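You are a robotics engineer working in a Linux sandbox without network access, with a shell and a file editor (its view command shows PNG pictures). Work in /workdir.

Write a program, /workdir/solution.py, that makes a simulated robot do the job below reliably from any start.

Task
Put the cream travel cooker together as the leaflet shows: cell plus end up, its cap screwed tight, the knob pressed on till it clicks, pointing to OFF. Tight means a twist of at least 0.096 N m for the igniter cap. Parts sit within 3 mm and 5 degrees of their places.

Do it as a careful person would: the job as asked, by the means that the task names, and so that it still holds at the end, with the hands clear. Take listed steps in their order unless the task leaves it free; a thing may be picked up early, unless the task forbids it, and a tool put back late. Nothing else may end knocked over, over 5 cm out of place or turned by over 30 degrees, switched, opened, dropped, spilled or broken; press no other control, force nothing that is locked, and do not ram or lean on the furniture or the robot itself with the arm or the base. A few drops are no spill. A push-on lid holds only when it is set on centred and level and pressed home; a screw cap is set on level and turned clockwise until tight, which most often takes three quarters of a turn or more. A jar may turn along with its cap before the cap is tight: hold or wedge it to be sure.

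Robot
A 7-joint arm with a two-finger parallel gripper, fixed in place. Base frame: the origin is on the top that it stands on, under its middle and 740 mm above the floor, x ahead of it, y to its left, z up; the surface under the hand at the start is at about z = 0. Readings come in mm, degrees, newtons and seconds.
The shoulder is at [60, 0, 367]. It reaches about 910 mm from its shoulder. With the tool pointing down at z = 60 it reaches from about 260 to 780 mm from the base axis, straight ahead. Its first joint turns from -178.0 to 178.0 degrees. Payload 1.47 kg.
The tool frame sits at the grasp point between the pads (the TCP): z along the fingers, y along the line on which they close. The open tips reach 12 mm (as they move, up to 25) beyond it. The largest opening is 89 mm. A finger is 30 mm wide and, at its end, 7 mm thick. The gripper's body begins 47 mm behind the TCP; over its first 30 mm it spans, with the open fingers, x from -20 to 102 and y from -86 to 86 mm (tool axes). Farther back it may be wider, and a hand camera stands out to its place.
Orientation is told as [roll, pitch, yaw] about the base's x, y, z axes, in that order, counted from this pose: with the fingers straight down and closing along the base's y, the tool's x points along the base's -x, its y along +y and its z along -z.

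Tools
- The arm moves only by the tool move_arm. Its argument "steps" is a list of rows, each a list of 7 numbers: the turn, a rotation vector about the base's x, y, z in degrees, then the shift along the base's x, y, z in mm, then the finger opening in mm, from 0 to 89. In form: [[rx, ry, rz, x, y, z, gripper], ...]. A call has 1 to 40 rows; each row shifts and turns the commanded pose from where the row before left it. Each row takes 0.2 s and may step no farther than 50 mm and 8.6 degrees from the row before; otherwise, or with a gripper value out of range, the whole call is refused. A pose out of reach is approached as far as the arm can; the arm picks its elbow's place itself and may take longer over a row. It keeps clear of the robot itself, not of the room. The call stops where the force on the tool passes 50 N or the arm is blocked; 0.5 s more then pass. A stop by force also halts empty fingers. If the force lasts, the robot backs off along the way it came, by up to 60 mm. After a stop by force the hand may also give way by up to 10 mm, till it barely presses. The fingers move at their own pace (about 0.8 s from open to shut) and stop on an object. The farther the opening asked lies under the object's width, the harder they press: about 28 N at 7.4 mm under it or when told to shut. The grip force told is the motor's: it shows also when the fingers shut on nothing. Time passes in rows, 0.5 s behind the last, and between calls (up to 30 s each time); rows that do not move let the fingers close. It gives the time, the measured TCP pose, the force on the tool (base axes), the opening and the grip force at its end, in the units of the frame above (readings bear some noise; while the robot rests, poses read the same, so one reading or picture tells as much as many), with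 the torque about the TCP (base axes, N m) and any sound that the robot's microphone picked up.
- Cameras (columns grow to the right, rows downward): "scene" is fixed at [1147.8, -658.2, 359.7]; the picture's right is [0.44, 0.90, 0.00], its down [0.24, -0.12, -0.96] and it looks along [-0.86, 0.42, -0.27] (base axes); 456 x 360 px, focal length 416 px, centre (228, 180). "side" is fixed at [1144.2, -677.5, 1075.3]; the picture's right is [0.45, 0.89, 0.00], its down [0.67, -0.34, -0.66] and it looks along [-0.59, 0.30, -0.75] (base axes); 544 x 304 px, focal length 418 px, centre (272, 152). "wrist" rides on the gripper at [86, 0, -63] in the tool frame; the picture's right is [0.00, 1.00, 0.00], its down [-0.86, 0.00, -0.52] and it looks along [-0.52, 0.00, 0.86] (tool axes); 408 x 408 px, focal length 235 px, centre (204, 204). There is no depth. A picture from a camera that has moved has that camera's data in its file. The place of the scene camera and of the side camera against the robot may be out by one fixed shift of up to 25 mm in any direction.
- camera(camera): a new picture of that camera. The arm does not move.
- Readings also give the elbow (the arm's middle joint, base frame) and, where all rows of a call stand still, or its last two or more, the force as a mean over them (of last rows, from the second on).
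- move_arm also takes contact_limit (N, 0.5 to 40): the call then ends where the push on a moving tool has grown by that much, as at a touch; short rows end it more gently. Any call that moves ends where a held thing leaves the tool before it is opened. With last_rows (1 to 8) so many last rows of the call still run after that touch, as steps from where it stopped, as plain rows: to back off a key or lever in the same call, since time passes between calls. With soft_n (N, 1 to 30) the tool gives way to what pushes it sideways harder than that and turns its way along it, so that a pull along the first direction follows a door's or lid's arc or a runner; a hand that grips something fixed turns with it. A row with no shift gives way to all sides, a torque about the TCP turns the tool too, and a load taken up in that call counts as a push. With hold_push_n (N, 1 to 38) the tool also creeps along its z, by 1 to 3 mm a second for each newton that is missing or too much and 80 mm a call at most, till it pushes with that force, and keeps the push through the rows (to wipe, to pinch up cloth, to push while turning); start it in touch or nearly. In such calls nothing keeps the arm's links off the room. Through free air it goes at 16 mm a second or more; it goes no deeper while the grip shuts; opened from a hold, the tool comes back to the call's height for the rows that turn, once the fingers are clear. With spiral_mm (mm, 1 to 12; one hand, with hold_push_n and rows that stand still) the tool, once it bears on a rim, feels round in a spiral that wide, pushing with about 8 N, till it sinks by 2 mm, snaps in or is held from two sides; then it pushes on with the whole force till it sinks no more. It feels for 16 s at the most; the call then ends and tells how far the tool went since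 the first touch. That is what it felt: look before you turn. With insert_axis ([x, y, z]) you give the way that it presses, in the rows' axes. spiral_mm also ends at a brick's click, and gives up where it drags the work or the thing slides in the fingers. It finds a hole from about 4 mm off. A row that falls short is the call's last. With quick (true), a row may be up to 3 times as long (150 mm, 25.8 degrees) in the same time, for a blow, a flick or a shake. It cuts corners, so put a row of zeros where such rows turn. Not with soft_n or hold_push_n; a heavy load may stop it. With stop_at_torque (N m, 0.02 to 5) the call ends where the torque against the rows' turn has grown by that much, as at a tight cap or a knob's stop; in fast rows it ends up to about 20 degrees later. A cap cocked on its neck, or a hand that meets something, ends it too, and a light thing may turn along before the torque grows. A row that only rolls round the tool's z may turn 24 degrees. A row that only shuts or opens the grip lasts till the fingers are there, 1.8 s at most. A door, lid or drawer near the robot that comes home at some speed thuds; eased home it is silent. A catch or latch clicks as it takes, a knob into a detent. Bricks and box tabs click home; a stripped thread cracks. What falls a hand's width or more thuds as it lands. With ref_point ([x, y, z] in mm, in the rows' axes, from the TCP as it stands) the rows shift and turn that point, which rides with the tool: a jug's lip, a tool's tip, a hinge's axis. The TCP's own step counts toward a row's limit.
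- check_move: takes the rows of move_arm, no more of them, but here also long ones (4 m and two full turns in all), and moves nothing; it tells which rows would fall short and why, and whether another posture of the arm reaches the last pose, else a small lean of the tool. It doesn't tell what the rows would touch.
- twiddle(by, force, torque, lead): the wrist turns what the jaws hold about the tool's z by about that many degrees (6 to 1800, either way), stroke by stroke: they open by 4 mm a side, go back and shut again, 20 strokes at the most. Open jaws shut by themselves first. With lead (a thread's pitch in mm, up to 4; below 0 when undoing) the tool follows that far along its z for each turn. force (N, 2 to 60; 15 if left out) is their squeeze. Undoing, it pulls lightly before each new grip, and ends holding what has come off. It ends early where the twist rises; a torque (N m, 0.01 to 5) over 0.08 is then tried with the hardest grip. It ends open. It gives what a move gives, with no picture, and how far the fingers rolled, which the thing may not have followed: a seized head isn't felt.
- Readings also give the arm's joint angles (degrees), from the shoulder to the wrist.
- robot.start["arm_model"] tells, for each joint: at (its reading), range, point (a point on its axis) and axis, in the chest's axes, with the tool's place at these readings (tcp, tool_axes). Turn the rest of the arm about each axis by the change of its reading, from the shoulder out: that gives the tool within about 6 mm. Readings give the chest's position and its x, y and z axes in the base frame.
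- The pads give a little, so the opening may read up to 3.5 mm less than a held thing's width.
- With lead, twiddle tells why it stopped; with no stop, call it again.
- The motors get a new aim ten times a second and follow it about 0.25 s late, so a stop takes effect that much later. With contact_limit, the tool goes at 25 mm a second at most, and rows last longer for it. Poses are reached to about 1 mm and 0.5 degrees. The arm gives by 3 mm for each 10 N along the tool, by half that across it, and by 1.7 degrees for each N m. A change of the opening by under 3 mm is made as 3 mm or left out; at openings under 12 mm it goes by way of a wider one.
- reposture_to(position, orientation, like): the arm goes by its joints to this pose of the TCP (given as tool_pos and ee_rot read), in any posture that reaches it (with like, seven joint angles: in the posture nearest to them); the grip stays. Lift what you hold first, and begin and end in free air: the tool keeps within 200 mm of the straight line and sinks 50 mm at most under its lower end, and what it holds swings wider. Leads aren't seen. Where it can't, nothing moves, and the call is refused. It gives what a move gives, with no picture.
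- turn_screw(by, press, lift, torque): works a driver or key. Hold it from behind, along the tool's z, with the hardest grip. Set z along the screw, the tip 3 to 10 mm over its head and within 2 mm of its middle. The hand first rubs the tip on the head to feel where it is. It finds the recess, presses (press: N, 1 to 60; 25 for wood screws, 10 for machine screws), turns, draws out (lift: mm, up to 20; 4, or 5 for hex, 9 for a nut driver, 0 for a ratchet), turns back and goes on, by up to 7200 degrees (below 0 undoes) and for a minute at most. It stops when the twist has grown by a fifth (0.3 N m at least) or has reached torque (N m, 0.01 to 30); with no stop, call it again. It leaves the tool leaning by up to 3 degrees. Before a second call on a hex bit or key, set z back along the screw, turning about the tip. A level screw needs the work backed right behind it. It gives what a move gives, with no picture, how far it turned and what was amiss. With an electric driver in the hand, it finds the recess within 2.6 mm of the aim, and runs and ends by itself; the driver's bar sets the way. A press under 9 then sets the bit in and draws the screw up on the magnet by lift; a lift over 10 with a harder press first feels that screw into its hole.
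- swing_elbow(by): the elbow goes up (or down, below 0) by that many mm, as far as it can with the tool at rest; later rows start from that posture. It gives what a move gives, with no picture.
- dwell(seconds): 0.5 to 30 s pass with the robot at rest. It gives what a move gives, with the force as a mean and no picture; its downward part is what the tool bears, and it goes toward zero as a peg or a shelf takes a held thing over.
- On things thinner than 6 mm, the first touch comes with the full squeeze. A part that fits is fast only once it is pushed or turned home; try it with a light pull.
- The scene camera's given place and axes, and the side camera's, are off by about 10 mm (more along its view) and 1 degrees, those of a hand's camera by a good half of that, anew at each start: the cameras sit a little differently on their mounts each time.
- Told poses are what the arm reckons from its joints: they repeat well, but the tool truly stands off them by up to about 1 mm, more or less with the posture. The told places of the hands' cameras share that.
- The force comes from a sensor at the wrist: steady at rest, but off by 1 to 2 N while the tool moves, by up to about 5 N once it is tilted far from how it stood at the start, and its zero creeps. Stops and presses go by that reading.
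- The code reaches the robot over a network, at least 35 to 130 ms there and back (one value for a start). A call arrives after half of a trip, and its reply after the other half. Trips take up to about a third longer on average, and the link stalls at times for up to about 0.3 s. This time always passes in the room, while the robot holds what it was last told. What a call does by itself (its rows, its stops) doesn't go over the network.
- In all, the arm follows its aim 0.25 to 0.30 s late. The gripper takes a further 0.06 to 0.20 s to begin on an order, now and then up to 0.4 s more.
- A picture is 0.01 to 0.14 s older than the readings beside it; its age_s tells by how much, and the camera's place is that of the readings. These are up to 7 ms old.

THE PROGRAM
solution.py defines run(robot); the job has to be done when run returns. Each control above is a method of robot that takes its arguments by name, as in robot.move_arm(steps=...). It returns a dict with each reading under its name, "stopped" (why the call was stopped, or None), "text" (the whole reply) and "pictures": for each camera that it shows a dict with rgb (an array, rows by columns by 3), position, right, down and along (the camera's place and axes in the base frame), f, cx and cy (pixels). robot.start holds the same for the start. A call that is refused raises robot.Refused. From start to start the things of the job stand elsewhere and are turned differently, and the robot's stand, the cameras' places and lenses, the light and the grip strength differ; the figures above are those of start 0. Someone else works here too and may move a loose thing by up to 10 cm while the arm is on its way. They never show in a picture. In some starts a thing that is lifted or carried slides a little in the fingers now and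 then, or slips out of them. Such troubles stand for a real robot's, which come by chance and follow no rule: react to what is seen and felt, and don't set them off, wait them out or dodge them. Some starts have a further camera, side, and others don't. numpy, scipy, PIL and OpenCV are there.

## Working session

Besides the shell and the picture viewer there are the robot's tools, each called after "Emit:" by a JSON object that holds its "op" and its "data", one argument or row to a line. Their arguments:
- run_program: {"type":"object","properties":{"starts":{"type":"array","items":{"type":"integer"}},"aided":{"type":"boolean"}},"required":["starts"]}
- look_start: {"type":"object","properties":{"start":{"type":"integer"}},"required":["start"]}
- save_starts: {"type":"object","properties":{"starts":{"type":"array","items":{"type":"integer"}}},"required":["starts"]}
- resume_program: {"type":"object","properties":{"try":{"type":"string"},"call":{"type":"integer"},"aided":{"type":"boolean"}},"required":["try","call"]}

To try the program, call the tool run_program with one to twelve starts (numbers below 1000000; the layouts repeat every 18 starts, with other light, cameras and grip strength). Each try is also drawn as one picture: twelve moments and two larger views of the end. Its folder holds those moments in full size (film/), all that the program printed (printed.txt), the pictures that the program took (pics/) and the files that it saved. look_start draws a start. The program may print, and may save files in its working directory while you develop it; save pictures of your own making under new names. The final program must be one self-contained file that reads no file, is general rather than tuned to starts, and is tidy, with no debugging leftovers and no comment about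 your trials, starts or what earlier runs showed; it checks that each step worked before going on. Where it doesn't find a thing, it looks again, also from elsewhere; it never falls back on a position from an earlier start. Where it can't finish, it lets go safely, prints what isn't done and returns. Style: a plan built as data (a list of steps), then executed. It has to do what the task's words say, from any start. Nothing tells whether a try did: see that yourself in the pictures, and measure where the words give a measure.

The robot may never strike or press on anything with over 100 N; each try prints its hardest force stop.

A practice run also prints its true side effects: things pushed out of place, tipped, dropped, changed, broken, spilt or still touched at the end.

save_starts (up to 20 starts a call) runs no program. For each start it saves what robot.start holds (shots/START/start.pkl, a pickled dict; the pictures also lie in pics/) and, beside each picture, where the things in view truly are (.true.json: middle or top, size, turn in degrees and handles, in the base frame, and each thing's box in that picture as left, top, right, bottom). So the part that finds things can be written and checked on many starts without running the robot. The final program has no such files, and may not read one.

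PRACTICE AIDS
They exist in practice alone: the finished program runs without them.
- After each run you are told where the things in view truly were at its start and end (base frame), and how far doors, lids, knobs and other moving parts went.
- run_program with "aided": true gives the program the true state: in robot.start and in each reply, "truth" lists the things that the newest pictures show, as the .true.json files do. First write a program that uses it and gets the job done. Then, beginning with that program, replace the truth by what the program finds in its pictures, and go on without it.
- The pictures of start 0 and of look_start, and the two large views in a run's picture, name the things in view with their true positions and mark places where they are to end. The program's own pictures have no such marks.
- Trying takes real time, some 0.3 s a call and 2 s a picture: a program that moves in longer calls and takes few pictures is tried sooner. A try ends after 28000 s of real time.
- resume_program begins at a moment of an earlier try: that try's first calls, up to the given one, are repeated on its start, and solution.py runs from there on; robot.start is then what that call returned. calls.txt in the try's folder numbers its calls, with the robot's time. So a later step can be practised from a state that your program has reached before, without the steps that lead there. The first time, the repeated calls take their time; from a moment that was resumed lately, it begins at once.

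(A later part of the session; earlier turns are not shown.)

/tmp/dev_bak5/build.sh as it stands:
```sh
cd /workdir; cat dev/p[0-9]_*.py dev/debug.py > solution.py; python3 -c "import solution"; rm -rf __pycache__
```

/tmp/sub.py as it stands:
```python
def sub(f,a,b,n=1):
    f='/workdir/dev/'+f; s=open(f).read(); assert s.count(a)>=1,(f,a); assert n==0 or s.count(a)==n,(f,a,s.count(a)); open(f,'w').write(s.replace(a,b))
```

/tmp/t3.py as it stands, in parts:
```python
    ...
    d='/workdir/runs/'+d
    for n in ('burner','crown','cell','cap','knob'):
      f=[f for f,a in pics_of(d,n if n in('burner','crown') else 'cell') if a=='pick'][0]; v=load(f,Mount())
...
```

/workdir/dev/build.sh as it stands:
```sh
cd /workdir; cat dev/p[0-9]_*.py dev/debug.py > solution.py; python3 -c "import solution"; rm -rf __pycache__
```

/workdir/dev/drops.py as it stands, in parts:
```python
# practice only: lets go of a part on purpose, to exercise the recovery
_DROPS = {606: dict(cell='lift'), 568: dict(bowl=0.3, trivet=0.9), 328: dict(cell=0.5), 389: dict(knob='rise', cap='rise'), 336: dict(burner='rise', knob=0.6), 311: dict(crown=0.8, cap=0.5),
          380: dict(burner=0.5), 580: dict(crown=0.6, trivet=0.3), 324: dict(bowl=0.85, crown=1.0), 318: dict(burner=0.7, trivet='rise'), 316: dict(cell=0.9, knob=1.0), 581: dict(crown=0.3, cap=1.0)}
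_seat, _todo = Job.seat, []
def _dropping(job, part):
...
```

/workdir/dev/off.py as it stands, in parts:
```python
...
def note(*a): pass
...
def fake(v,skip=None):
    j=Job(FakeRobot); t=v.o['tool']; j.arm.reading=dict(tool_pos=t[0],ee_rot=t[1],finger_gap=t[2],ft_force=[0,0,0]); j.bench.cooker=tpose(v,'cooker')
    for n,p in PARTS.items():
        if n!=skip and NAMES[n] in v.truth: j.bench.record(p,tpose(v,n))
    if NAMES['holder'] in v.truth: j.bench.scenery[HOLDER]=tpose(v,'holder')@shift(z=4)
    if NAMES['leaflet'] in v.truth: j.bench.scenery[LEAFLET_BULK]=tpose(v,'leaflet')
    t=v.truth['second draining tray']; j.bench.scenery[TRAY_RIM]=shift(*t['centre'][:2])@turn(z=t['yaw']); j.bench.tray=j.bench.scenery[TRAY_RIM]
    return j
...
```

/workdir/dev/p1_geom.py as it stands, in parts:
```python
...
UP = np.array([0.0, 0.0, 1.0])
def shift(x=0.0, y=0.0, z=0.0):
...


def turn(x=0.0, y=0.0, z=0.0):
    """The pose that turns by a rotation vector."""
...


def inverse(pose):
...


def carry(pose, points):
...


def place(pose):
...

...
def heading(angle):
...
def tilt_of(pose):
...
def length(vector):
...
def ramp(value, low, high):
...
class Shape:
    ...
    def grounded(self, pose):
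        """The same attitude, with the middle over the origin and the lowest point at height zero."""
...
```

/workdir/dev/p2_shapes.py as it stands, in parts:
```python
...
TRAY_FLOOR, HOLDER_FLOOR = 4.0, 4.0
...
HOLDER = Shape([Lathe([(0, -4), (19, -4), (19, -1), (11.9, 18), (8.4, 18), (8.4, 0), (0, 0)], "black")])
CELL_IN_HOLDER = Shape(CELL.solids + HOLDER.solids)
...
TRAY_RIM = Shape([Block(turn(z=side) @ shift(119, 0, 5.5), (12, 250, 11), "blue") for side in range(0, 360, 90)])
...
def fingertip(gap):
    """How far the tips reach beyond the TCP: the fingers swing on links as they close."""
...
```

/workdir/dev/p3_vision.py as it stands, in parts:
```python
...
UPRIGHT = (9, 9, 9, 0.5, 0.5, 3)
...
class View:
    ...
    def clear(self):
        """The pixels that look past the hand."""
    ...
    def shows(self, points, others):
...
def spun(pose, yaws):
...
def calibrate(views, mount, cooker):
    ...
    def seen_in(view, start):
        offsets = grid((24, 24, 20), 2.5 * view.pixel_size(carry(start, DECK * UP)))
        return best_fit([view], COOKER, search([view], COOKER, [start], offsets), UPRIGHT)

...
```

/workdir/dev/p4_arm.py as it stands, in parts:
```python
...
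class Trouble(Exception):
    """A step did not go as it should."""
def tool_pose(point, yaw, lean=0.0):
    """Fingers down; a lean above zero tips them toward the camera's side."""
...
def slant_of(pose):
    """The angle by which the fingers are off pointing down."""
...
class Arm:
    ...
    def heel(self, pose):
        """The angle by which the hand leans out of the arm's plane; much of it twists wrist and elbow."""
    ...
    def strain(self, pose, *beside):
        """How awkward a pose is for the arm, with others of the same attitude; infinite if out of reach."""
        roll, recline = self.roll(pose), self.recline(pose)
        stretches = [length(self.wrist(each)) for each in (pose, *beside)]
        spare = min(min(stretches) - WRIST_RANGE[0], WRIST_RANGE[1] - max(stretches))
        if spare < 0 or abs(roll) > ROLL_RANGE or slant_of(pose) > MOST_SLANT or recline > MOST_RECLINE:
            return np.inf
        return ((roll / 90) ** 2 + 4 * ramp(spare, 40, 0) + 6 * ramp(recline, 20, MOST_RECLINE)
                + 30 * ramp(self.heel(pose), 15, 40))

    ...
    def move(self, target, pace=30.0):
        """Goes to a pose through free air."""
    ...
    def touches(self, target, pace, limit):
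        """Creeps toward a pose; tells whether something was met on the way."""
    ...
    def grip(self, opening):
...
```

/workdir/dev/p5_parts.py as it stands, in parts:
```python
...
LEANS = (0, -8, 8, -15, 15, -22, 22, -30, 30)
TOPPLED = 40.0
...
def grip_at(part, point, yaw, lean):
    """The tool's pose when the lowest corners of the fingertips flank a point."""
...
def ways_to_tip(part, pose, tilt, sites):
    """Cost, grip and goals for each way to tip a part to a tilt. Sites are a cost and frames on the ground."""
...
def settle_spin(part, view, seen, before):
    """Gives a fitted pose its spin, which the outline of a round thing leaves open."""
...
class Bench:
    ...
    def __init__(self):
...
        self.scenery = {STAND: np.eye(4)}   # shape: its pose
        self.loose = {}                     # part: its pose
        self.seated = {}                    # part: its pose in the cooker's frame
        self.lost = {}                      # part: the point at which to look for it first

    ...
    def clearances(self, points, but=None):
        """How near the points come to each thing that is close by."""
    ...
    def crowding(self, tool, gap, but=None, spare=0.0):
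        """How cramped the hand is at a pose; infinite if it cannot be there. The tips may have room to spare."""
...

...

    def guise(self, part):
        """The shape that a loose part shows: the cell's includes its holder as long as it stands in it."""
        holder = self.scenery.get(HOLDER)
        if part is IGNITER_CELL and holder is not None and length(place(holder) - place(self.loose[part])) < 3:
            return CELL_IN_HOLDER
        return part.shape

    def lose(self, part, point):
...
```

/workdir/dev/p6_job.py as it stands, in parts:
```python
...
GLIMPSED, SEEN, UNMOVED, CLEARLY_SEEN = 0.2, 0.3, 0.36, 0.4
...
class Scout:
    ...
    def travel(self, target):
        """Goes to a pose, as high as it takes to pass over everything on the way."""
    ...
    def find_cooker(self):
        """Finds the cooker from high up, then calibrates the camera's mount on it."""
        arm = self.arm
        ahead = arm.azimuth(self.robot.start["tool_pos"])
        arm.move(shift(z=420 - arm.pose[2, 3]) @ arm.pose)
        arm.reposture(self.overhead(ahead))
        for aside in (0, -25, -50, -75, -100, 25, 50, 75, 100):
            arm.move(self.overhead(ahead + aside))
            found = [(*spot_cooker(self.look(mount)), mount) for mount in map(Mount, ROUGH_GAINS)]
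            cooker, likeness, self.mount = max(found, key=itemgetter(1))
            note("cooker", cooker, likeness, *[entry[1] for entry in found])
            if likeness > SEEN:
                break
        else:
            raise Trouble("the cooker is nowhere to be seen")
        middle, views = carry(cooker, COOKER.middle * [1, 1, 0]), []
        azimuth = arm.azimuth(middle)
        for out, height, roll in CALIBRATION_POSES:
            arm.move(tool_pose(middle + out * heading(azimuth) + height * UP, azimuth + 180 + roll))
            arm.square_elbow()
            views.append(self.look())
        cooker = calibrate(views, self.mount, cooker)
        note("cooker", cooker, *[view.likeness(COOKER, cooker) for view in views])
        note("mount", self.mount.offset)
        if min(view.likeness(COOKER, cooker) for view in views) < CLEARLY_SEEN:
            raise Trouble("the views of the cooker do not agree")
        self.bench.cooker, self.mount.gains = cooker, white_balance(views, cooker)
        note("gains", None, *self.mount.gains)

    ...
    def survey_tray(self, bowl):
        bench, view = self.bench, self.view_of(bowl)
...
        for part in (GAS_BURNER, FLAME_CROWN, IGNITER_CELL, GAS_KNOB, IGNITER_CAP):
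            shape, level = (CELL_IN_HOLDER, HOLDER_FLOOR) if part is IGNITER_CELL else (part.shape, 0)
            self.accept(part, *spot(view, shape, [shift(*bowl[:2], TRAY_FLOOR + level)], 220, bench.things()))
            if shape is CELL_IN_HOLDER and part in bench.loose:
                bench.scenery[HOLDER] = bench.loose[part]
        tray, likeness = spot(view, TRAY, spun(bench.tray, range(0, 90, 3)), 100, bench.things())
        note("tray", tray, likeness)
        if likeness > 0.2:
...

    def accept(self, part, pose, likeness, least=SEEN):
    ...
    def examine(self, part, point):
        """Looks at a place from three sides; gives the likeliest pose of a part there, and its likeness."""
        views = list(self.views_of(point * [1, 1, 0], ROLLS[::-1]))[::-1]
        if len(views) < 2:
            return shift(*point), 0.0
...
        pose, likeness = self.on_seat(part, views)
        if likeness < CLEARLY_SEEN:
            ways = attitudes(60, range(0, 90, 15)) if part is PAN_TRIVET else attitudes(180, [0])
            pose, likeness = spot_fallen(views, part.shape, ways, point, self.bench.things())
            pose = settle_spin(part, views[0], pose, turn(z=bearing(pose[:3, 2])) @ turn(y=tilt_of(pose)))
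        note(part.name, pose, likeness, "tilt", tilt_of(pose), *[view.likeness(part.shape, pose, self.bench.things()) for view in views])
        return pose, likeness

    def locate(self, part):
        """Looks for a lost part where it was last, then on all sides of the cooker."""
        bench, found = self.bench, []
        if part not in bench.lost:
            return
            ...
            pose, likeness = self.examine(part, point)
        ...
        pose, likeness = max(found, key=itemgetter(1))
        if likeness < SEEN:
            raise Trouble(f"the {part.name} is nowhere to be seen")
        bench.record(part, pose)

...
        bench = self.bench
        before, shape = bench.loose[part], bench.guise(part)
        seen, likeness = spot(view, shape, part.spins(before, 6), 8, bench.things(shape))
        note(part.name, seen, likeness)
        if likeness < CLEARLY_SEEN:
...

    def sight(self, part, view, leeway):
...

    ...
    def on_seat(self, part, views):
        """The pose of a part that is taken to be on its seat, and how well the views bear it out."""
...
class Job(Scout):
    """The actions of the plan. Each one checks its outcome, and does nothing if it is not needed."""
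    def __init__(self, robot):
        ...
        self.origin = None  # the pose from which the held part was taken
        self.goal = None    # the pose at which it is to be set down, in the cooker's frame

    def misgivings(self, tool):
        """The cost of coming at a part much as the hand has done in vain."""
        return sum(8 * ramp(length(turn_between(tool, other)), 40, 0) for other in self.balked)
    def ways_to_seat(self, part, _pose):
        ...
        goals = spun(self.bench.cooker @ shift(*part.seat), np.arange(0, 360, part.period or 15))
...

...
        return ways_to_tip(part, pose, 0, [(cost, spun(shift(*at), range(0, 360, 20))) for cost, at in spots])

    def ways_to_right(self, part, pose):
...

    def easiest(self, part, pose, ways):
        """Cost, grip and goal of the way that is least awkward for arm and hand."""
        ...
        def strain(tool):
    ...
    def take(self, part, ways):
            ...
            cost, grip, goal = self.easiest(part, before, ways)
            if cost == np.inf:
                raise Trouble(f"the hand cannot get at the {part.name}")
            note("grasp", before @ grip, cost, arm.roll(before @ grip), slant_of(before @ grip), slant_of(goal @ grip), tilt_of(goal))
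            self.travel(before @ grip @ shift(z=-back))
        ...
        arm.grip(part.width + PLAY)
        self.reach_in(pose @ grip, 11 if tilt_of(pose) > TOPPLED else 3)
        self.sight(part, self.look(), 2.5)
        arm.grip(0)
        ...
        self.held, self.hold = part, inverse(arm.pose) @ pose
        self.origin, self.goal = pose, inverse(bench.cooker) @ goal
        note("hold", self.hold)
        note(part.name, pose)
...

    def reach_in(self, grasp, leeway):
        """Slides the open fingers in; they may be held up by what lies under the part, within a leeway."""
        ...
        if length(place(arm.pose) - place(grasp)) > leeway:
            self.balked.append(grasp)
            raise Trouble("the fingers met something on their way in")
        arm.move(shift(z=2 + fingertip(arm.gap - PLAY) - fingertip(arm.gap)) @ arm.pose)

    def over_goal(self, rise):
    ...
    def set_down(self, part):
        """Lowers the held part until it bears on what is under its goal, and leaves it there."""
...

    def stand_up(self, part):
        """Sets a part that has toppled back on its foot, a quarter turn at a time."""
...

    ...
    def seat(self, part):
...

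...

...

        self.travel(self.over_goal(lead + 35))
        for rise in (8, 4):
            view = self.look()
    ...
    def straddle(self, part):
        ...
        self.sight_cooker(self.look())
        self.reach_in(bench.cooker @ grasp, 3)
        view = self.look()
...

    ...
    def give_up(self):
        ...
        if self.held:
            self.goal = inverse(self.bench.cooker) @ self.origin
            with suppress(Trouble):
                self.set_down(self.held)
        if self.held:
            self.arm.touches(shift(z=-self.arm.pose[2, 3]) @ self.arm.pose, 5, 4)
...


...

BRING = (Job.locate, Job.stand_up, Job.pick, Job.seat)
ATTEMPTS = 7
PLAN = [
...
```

View /tmp/m.png

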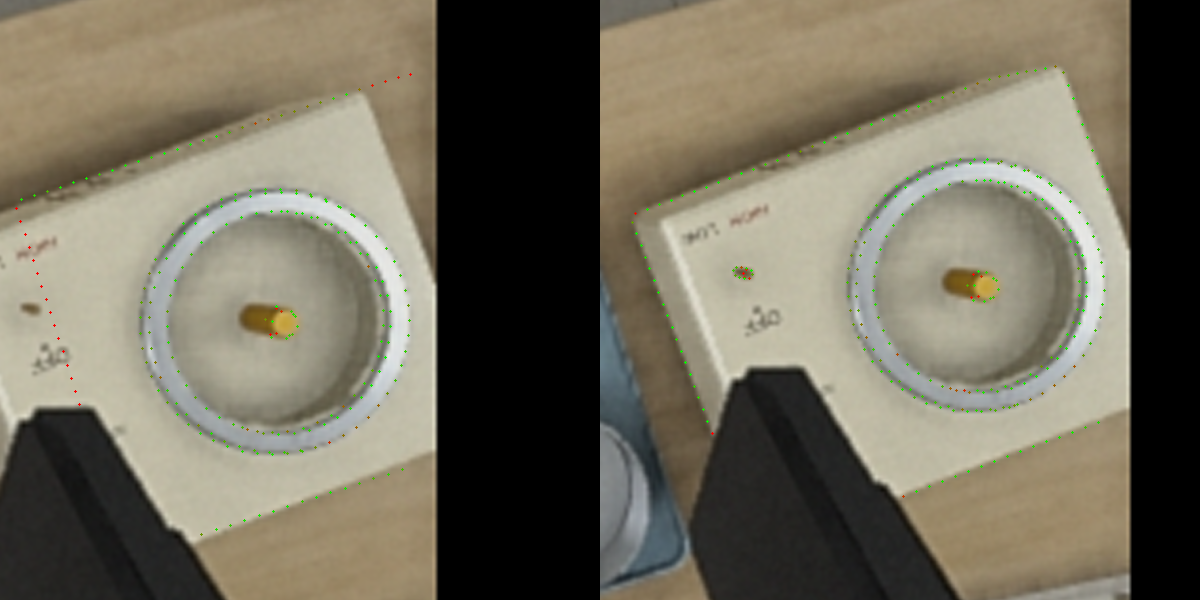

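```bash
cd /workdir && cat > /tmp/e9.py <<'EOF'
exec(open('/tmp/sub.py').read())
sub('p3_vision.py','spun(start, (-3, 0, 3)), offsets), UPRIGHT)','[start], offsets), UPRIGHT)')

# neighbours are seen anew after a fall
sub('p6_job.py','''        pose, likeness = self.on_seat(part, views)
        if likeness < CLEARLY_SEEN:
''','''        for other, at in list(self.bench.loose.items()):  # what falls may push its neighbours aside
            if views[0].shows(carry(at, other.shape.cloud), ()).all():
                self.follow(other, views[0])
        pose, likeness = self.on_seat(part, views)
        if likeness < CLEARLY_SEEN:
''')
sub('p6_job.py','''    def sight(self, part, view, leeway):
        """Finds a loose part anew, and makes sure that it has not moved by more than the leeway."""
        bench = self.bench
''','''    def follow(self, part, view):
        """Finds a loose part anew, where it was or around there; tells whether it was seen."""
        bench = self.bench
''')
sub('p6_job.py','''        if likeness < SEEN:
            bench.lose(part, place(before))
            self.balked.append(self.arm.pose)
            raise Trouble(f"the {part.name} is not where it was")
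        bench.loose[part] = settle_spin(part, view, seen, before)
        if shape is CELL_IN_HOLDER:
            bench.scenery[HOLDER] = seen
        if length(place(seen) - place(before)) > leeway:
            raise Trouble(f"the {part.name} has moved")
''','''        if likeness > SEEN:
            bench.loose[part] = settle_spin(part, view, seen, before)
            if shape is CELL_IN_HOLDER:
                bench.scenery[HOLDER] = seen
        return likeness > SEEN

    def sight(self, part, view, leeway):
        """Makes sure that a loose part is still there, and has not moved by more than the leeway."""
        before = place(self.bench.loose[part])
        if not self.follow(part, view):
            self.bench.lose(part, before)
            self.balked.append(self.arm.pose)
            raise Trouble(f"the {part.name} is not where it was")
        if length(place(self.bench.loose[part]) - before) > leeway:
            raise Trouble(f"the {part.name} has moved")
''')

# shallower grips, several clearings
sub('p6_job.py','''        return [(abs(lean) / 3, grip_at(part, *grip, lean), goals) for grip, lean in product(part.grips, LEANS)]
''','''        return [(abs(lean) / 3 + 1.5 * higher, grip_at(part, point + higher * UP, yaw, lean), goals)
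                for (point, yaw), lean, higher in product(part.grips, LEANS, (0, 6))]
''')
sub('p6_job.py','''        """The same from its side onto its foot, in the clearing or where it lies."""
        spots = ((0, self.bench.clearing), (6, place(pose) - place(part.shape.grounded(pose))))
        return ways_to_tip(part, pose, 0, [(cost, spun(shift(*at), range(0, 360, 20))) for cost, at in spots])

    def ways_to_right(self, part, pose):
        """These, and the ways to lay it in the clearing first so that it is easy to stand up from there."""
        lying = part.shape.grounded(turn(y=90))
        sites = [(15 + self.easiest(part, frame @ lying, self.ways_to_stand)[0], [frame])
                 for frame in spun(shift(*self.bench.clearing), range(0, 360, 30))]
        return self.ways_to_stand(part, pose) + ways_to_tip(part, pose, 90, sites)
''','''        """The same from its side onto its foot, where it lies or in a clearing."""
        spots = [(6, place(pose) - place(part.shape.grounded(pose)))] + [(0, at) for at in clearings]
        return ways_to_tip(part, pose, 0, [(cost, spun(shift(*at), range(0, 360, 20))) for cost, at in spots])

    def ways_to_right(self, part, pose):
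        """These, and the ways to lay it in a clearing first so that it is easy to stand up from there."""
        lying, clearings = part.shape.grounded(turn(y=90)), self.bench.clearings(part)
        sites = [(9 + self.easiest(part, frame @ lying, self.ways_to_stand)[0], [frame])
                 for at in clearings for frame in spun(shift(*at), range(0, 360, 30))]
        return self.ways_to_stand(part, pose, clearings) + ways_to_tip(part, pose, 90, sites)
''')
sub('p6_job.py','def ways_to_stand(self, part, pose):','def ways_to_stand(self, part, pose, clearings=()):')
sub('p6_job.py','''        bench.clearing = bowl
''','''        bench.tray = shift(*bowl[:2])
''')
sub('p6_job.py','''spun(shift(*bowl[:2]), range(0, 90, 3))''','''spun(bench.tray, range(0, 90, 3))''')
sub('p6_job.py','''            bench.scenery[TRAY_RIM] = tray
''','''            bench.tray = bench.scenery[TRAY_RIM] = tray
''')
sub('p5_parts.py','''        self.clearing = None                # the place that the bowl leaves free on its tray
''','')
sub('p5_parts.py','''        self.cooker = None
''','''        self.cooker = self.tray = None      # their poses
''')
sub('p5_parts.py','''    def guise(self, part):''','''    def clearings(self, part):
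        """The three places on the tray that have the most room for a part."""
        spots = carry(self.tray, [(x, y, TRAY_FLOOR) for x, y in [(0, 0), *product((-50, 50), repeat=2)]])
        return sorted(spots, key=lambda at: -self.clearances(part.shape.cloud + at, part.shape).min())[:3]

    def guise(self, part):''')
sub('off.py',"j.bench.clearing=carry(j.bench.scenery[TRAY_RIM],[-40,48,4])","j.bench.tray=j.bench.scenery[TRAY_RIM]")
EOF
python3 /tmp/e9.py; sh dev/build.sh
export OMP_NUM_THREADS=1 OPENBLAS_NUM_THREADS=1; sed -i "s/for n in ('burner','crown','cell','cap','knob')/for n in ('burner','crown','cap')/" /tmp/t3.py; (timeout 560 python3 /tmp/t3.py 0 > /tmp/o0 2>&1 &  timeout 560 python3 /tmp/t3.py 1 > /tmp/o1 2>&1; wait); cat /tmp/o0 /tmp/o1
```

```text
36 burner r676 dir48 90 [c28 s2/2 h1/1 ->90] [c6 s26/58 h14/9 ->6] 24s
36 burner r529 dir-1 90 [c7 s26/58 h0/6 ->6] 11s
36 burner r628 dir-137 180 [c85 s32/58 h12/54 ->90] [c24 s10/62 h8/7 ->18] 37s
36 crown r675 dir24 90 [c24 s2/2 h1/0 ->90] [c6 s54/30 h6/15 ->6] 32s
36 crown r732 dir-63 90 [c57 s22/22 h21/22 ->90] [c18 s22/50 h21/5 ->18] 31s
36 crown r549 dir-137 180 [c93 s32/58 h19/57 ->90] [c21 s18/54 h14/6 ->18] 44s
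36 cap r610 dir44 90 [c26 s2/2 h1/0 ->90] [c8 s50/34 h6/17 ->6] 25s
36 cap r559 dir-95 90 [c25 s2/2 h2/0 ->90] [c8 s50/34 h6/17 ->6] 25s
36 cap r661 dir31 180 [c82 s36/54 h21/52 ->90] [c21 s26/52 h25/6 ->12] 28s
53 burner r255 dir-147 90 [c30 s2/2 h1/0 ->90] [c8 s30/60 h0/19 ->0] 27s
53 burner r288 dir41 90 [c8 s34/56 h15/18 ->0] 13s
53 burner r266 dir102 180 [c63 s52/38 h19/34 ->90] [c15 s22/62 h17/20 ->6] 35s
53 crown r193 dir-26 90 [c11 s26/58 h7/19 ->6] 14s
53 crown r249 dir121 90 [c31 s2/2 h2/0 ->90] [c9 s34/56 h0/19 ->0] 26s
53 crown r294 dir137 180 [c69 s28/62 h6/32 ->90] [c30 s34/56 h31/19 ->0] 33s
53 cap r326 dir-148 90 [c27 s10/10 h5/7 ->90] [c8 s34/50 h15/17 ->6] 22s
53 cap r207 dir-58 90 [c29 s18/18 h12/10 ->90] [c7 s54/36 h18/10 ->0] 23s
53 cap r195 dir32 180 [c64 s36/54 h10/41 ->90] [c17 s26/58 h20/19 ->6] 26s
37 burner r253 dir49 90 [c8 s46/44 h19/14 ->0] 16s
37 burner r297 dir121 90 [c23 s6/6 h5/4 ->90] [c5 s46/44 h17/14 ->0] 26s
37 burner r291 dir172 180 [c66 s28/62 h7/46 ->90] [c16 s22/50 h18/15 ->18] 41s
37 crown r345 dir-165 90 [c26 s10/10 h3/6 ->90] [c8 s38/46 h17/15 ->6] 42s
37 crown r297 dir105 90 [c24 s14/14 h14/8 ->90] [c8 s38/46 h17/15 ->6] 44s
37 crown r369 dir125 180 [c53 s52/38 h17/13 ->90] [c22 s6/6 h3/0 ->90] [c4 s38/52 h1/16 ->0] 63s
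37 cap r379 dir-103 90 [c17 s22/56 h22/12 ->12] 10s
37 cap r340 dir-17 90 [c10 s30/48 h6/15 ->12] 15s
37 cap r230 dir171 180 [c62 s56/34 h17/31 ->90] [c20 s30/48 h23/15 ->12] 35s
24 burner r317 dir-5 90 [c5 s38/52 h2/16 ->0] 11s
24 burner r326 dir-137 90 [c18 s18/60 h15/18 ->12] 12s
24 burner r248 dir-44 180 [c60 s56/34 h20/29 ->90] [c17 s18/60 h17/18 ->12] 31s
24 crown r256 dir-178 90 [c36 s6/6 h0/5 ->90] [c12 s26/58 h16/18 ->6] 25s
24 crown r236 dir-37 90 [c27 s14/14 h7/8 ->90] [c6 s38/52 h15/17 ->0] 28s
24 crown r302 dir-62 180 [c62 s36/54 h1/41 ->90] [c15 s26/58 h19/18 ->6] 33s
24 cap r255 dir-92 90 [c23 s22/56 h21/20 ->12] 12s
24 cap r201 dir-100 90 [c48 s22/22 h18/20 ->90] [c13 s26/58 h15/20 ->6] 25s
24 cap r321 dir-82 180 [c59 s36/54 h3/24 ->90] [c26 s22/56 h20/20 ->12] 28s
```

```bash
cd /workdir && cat > /tmp/e10.py <<'EOF'
exec(open('/tmp/sub.py').read())
sub('p4_arm.py','30 * ramp(self.heel(pose), 15, 40))','60 * ramp(self.heel(pose), 15, 65))')
sub('p6_job.py','''        sites = [(9 + self.easiest(part, frame @ lying, self.ways_to_stand)[0], [frame])
                 for at in clearings for frame in spun(shift(*at), range(0, 360, 30))]
''','''        frames = [frame for at in clearings for frame in spun(shift(*at), range(0, 360, 30))]
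        costs = [self.easiest(part, frame @ lying, self.ways_to_stand)[0] for frame in frames]
        sites = [(9 + min(cost, min(costs) + 20), [frame]) for cost, frame in zip(costs, frames)]
''')
sub('p6_job.py','''            if cost == np.inf:
                raise''','''            if cost == np.inf:
                self.balked.append(arm.pose)
                raise''')
sub('p6_job.py','''        self.reach_in(pose @ grip, 11 if tilt_of(pose) > TOPPLED else 3)
''','''        self.reach_in(part, pose @ grip, 11 if tilt_of(pose) > TOPPLED else 3)
''')
sub('p6_job.py','self.reach_in(bench.cooker @ grasp, 3)','self.reach_in(part, bench.cooker @ grasp, 3)')
sub('p6_job.py','def reach_in(self, grasp, leeway):','def reach_in(self, part, grasp, leeway):')
sub('p6_job.py','''            self.balked.append(grasp)
            raise Trouble("the fingers met something on their way in")
''','''            self.balked.append(grasp)
            self.bench.lose(part, place(grasp))
            raise Trouble(f"the fingers met something on their way around the {part.name}")
''')
sub('p6_job.py','''        self.origin, self.goal = pose, inverse(bench.cooker) @ goal
''','''        self.origin, self.goal, self.offers = pose, inverse(bench.cooker) @ goal, 0
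''')
sub('p6_job.py','''in the cooker's frame

    def misgivings''','''in the cooker's frame
        self.offers = 0     # how often it has been brought to its seat

    def misgivings''')
sub('p6_job.py','''        self.travel(self.over_goal(lead + 35))
''','''        self.offers += 1
        self.travel(self.over_goal(lead + 35))
''')
sub('p6_job.py','''    def stand_up(self, part):''','''    def put_back(self, part):
        self.goal = inverse(self.bench.cooker) @ self.origin
        self.set_down(part)

    def start_over(self, part):
        """Puts back a part that keeps missing its seat, so that it is taken anew."""
        if self.held is part and self.offers >= 3:
            self.put_back(part)

    def draw_out(self, part):
        """Sets the shut fingertips on a small part that they could not get around, and draws it into the open."""
        arm, bench = self.arm, self.bench
        if len(self.balked) < 2 or part not in bench.loose or not part.waist or bench.guise(part) is not part.shape:
            return
        cloud = carry(bench.loose[part], part.shape.cloud)
        top = cloud[cloud[:, 2] > cloud[:, 2].max() - 2].mean(0)

        def room(pull):
            return sum(bench.clearances(cloud + share * pull, part.shape).min() for share in (0.3, 1))

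        if cloud[:, 2].min() > 15 or room(0) > 40:
            return
        pull = max((30 * heading(way) for way in range(0, 360, 15)), key=room)
        tools = [tool_pose(top, yaw, lean) @ shift(z=-fingertip(0)) for yaw, lean in product(range(0, 360, 15), LEANS)]
        cost, tool = min(((slant_of(tool) / 3 + arm.strain(tool) + bench.crowding(tool, 0, part.shape), tool)
                          for tool in tools), key=itemgetter(0))
        note("draw", tool, cost, *pull)
        if cost < np.inf:
            self.balked.clear()
            arm.grip(0)
            self.travel(shift(z=35) @ tool)
            arm.touches(shift(z=-5) @ tool, 1.5, 4)
            arm.touches(shift(*pull) @ arm.pose, 3, 10)
            bench.lose(part, top + pull)
            arm.move(shift(z=60) @ arm.pose, 10)
            self.locate(part)

    def stand_up(self, part):''')
sub('p6_job.py','''            self.goal = inverse(self.bench.cooker) @ self.origin
            with suppress(Trouble):
                self.set_down(self.held)
''','''            with suppress(Trouble):
                self.put_back(self.held)
''')
sub('p6_job.py','''BRING = (Job.locate, Job.stand_up, Job.pick, Job.seat)
ATTEMPTS = 7''','''BRING = (Job.start_over, Job.locate, Job.draw_out, Job.stand_up, Job.pick, Job.seat)
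ATTEMPTS = 9''')
EOF
python3 /tmp/e10.py; sh dev/build.sh
for d in runs/01[456]_* runs/02[0124]_*; do grep -B1 "TROUBLE.*\(left the\|did not come\)" $d/log.txt | grep -v "^--" | cut -c1-125 | sed "s|^|${d#runs/} |" | grep -v TROUBLE; done
```

```text
014_start3 101 t200 7x[0 0 0 35] g0  -> [783.6 -244.1 106.5] [-0.4 22.1 -179.0] F[-0.6 0.4 -0.4] T[-0.06 -0.12 -0.03] gap 28.8/2 q [19 6
014_start6 45 t105 16x[-32 83 -301 16] g0  -> [340.8 -42.1 150.7] [-0.4 -0.1 154.6] F[-0.1 0.2 0.0] T[-0.03 0.00 -0.01] gap 0.0/21 q [24
014_start9 79 t159 7x[0 0 0 35] g0  -> [296.3 -62.5 57.5] [0.2 0.1 109.9] F[-0.3 0.7 -0.3] T[-0.09 -0.03 -0.01] gap 0.0/2 q [2 169 86] e
015_start13 104 t193 10x[0 0 0 35] g0 {'contact_limit': 9} -> [311.4 -636.9 109.1] [0.2 0.2 158.8] F[-0.1 -0.4 0.0] T[0.06 -0.01 0.01] ga
015_start9 103 t187 10x[0 0 0 35] g0 {'contact_limit': 9} -> [351.7 -681.5 99.3] [0.1 15.2 143.3] F[0.2 0.1 -0.5] T[-0.04 0.03 -0.02] ga
016_start36 64 t137 10x[0 0 0 35] g0 {'contact_limit': 9} -> [698.4 -253.2 85.3] [-0.1 0.1 160.1] F[0.1 0.0 -0.1] T[0.01 0.00 0.00] gap 3
016_start37 83 t160 9x[0 0 0 35] g0 {'contact_limit': 9} -> [311.2 133.7 58.0] [-0.1 0.0 169.9] F[-0.2 -0.5 0.1] T[0.07 -0.02 0.00] gap 0
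016_start38 107 t198 8x[0 0 0 105] g0  -> [303.3 -668.0 191.1] [0.1 8.2 60.8] F[-0.1 -0.3 0.5] T[0.08 -0.02 0.00] gap 0.0/20 q [7 59 57] 
020_start38 121 t249 6x[0 0 0 60] g0  -> [361.8 -139.3 144.9] [-0.5 -0.2 -173.0] F[0.2 -0.3 0.2] T[0.06 0.03 -0.01] gap 40.5/2 q [2 157 -
020_start40 108 t200 10x[0 0 0 35] g0 {'contact_limit': 9} -> [316.4 147.9 52.9] [0.3 -0.1 149.7] F[0.0 0.3 -0.3] T[-0.05 0.00 0.00] gap 
020_start51 91 t177 20x[-68 144 -358 46] g0  -> [319.8 40.3 133.1] [0.5 -13.1 -170.6] F[0.9 -0.3 -0.4] T[0.03 0.13 -0.02] gap 8.8/3 q [-7
020_start53 149 t294 19x[-123 1 -390 92] g0  -> [392.0 -26.3 105.6] [0.0 0.0 -138.0] F[0.4 0.3 -0.4] T[-0.04 0.05 0.00] gap 0.0/20 q [-10
021_start38 182 t376 17x[11 81 -344 97] g0  -> [391.4 -114.4 97.1] [-0.2 -15.1 133.2] F[-0.2 0.0 0.6] T[0.00 -0.04 -0.02] gap 0.0/13 q [4
021_start40 165 t310 8x[0 0 0 105] g0  -> [802.4 -256.5 175.4] [0.3 29.9 175.8] F[0.6 0.3 -0.7] T[-0.06 0.02 -0.02] gap 13.7/2 q [6 68 -2
022_start37 149 t290 15x[-56 181 -258 83] g0  -> [547.3 -92.9 150.0] [0.0 -0.5 177.6] F[0.4 -0.2 -0.2] T[0.02 0.08 0.01] gap 0.0/13 q [-1
024_start62 83 t156 4x[0 0 0 30] g0  -> [237.4 95.2 116.9] [0.0 -14.9 -150.0] F[-0.4 0.1 -0.4] T[-0.03 -0.02 0.00] gap 35.9/2 q [11 170 -
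```

```bash
cd /workdir && python3 - <<'EOF'
import re
s=open('dev/drops.py').read()
a=s.index('_DROPS ='); b=s.index('_seat, _todo')
s=s[:a]+'''def _draw(start):
    rng = np.random.default_rng(int(np.sum(start['pictures']['wrist']['rgb'])))
    names = rng.choice(['bowl', 'burner', 'crown', 'trivet'], 2, replace=False, p=[0.13, 0.35, 0.35, 0.17])
    return {str(n): round(float(rng.uniform(0.15, 0.95)), 2) for n in names}
'''+s[b:]
s=re.sub(r"    if not _todo: .*\n","    if not _todo: _todo.append(_draw(job.robot.start)); print('practice drops', _todo[0])\n",s)
open('dev/drops.py','w').write(s)
EOF
sed -i 's/> 4500/> 3000/' dev/debug.py; sh dev/build.sh; cat dev/drops.py >> solution.py; python3 -c "import solution"; rm -rf __pycache__
```

```text
(no output)
```

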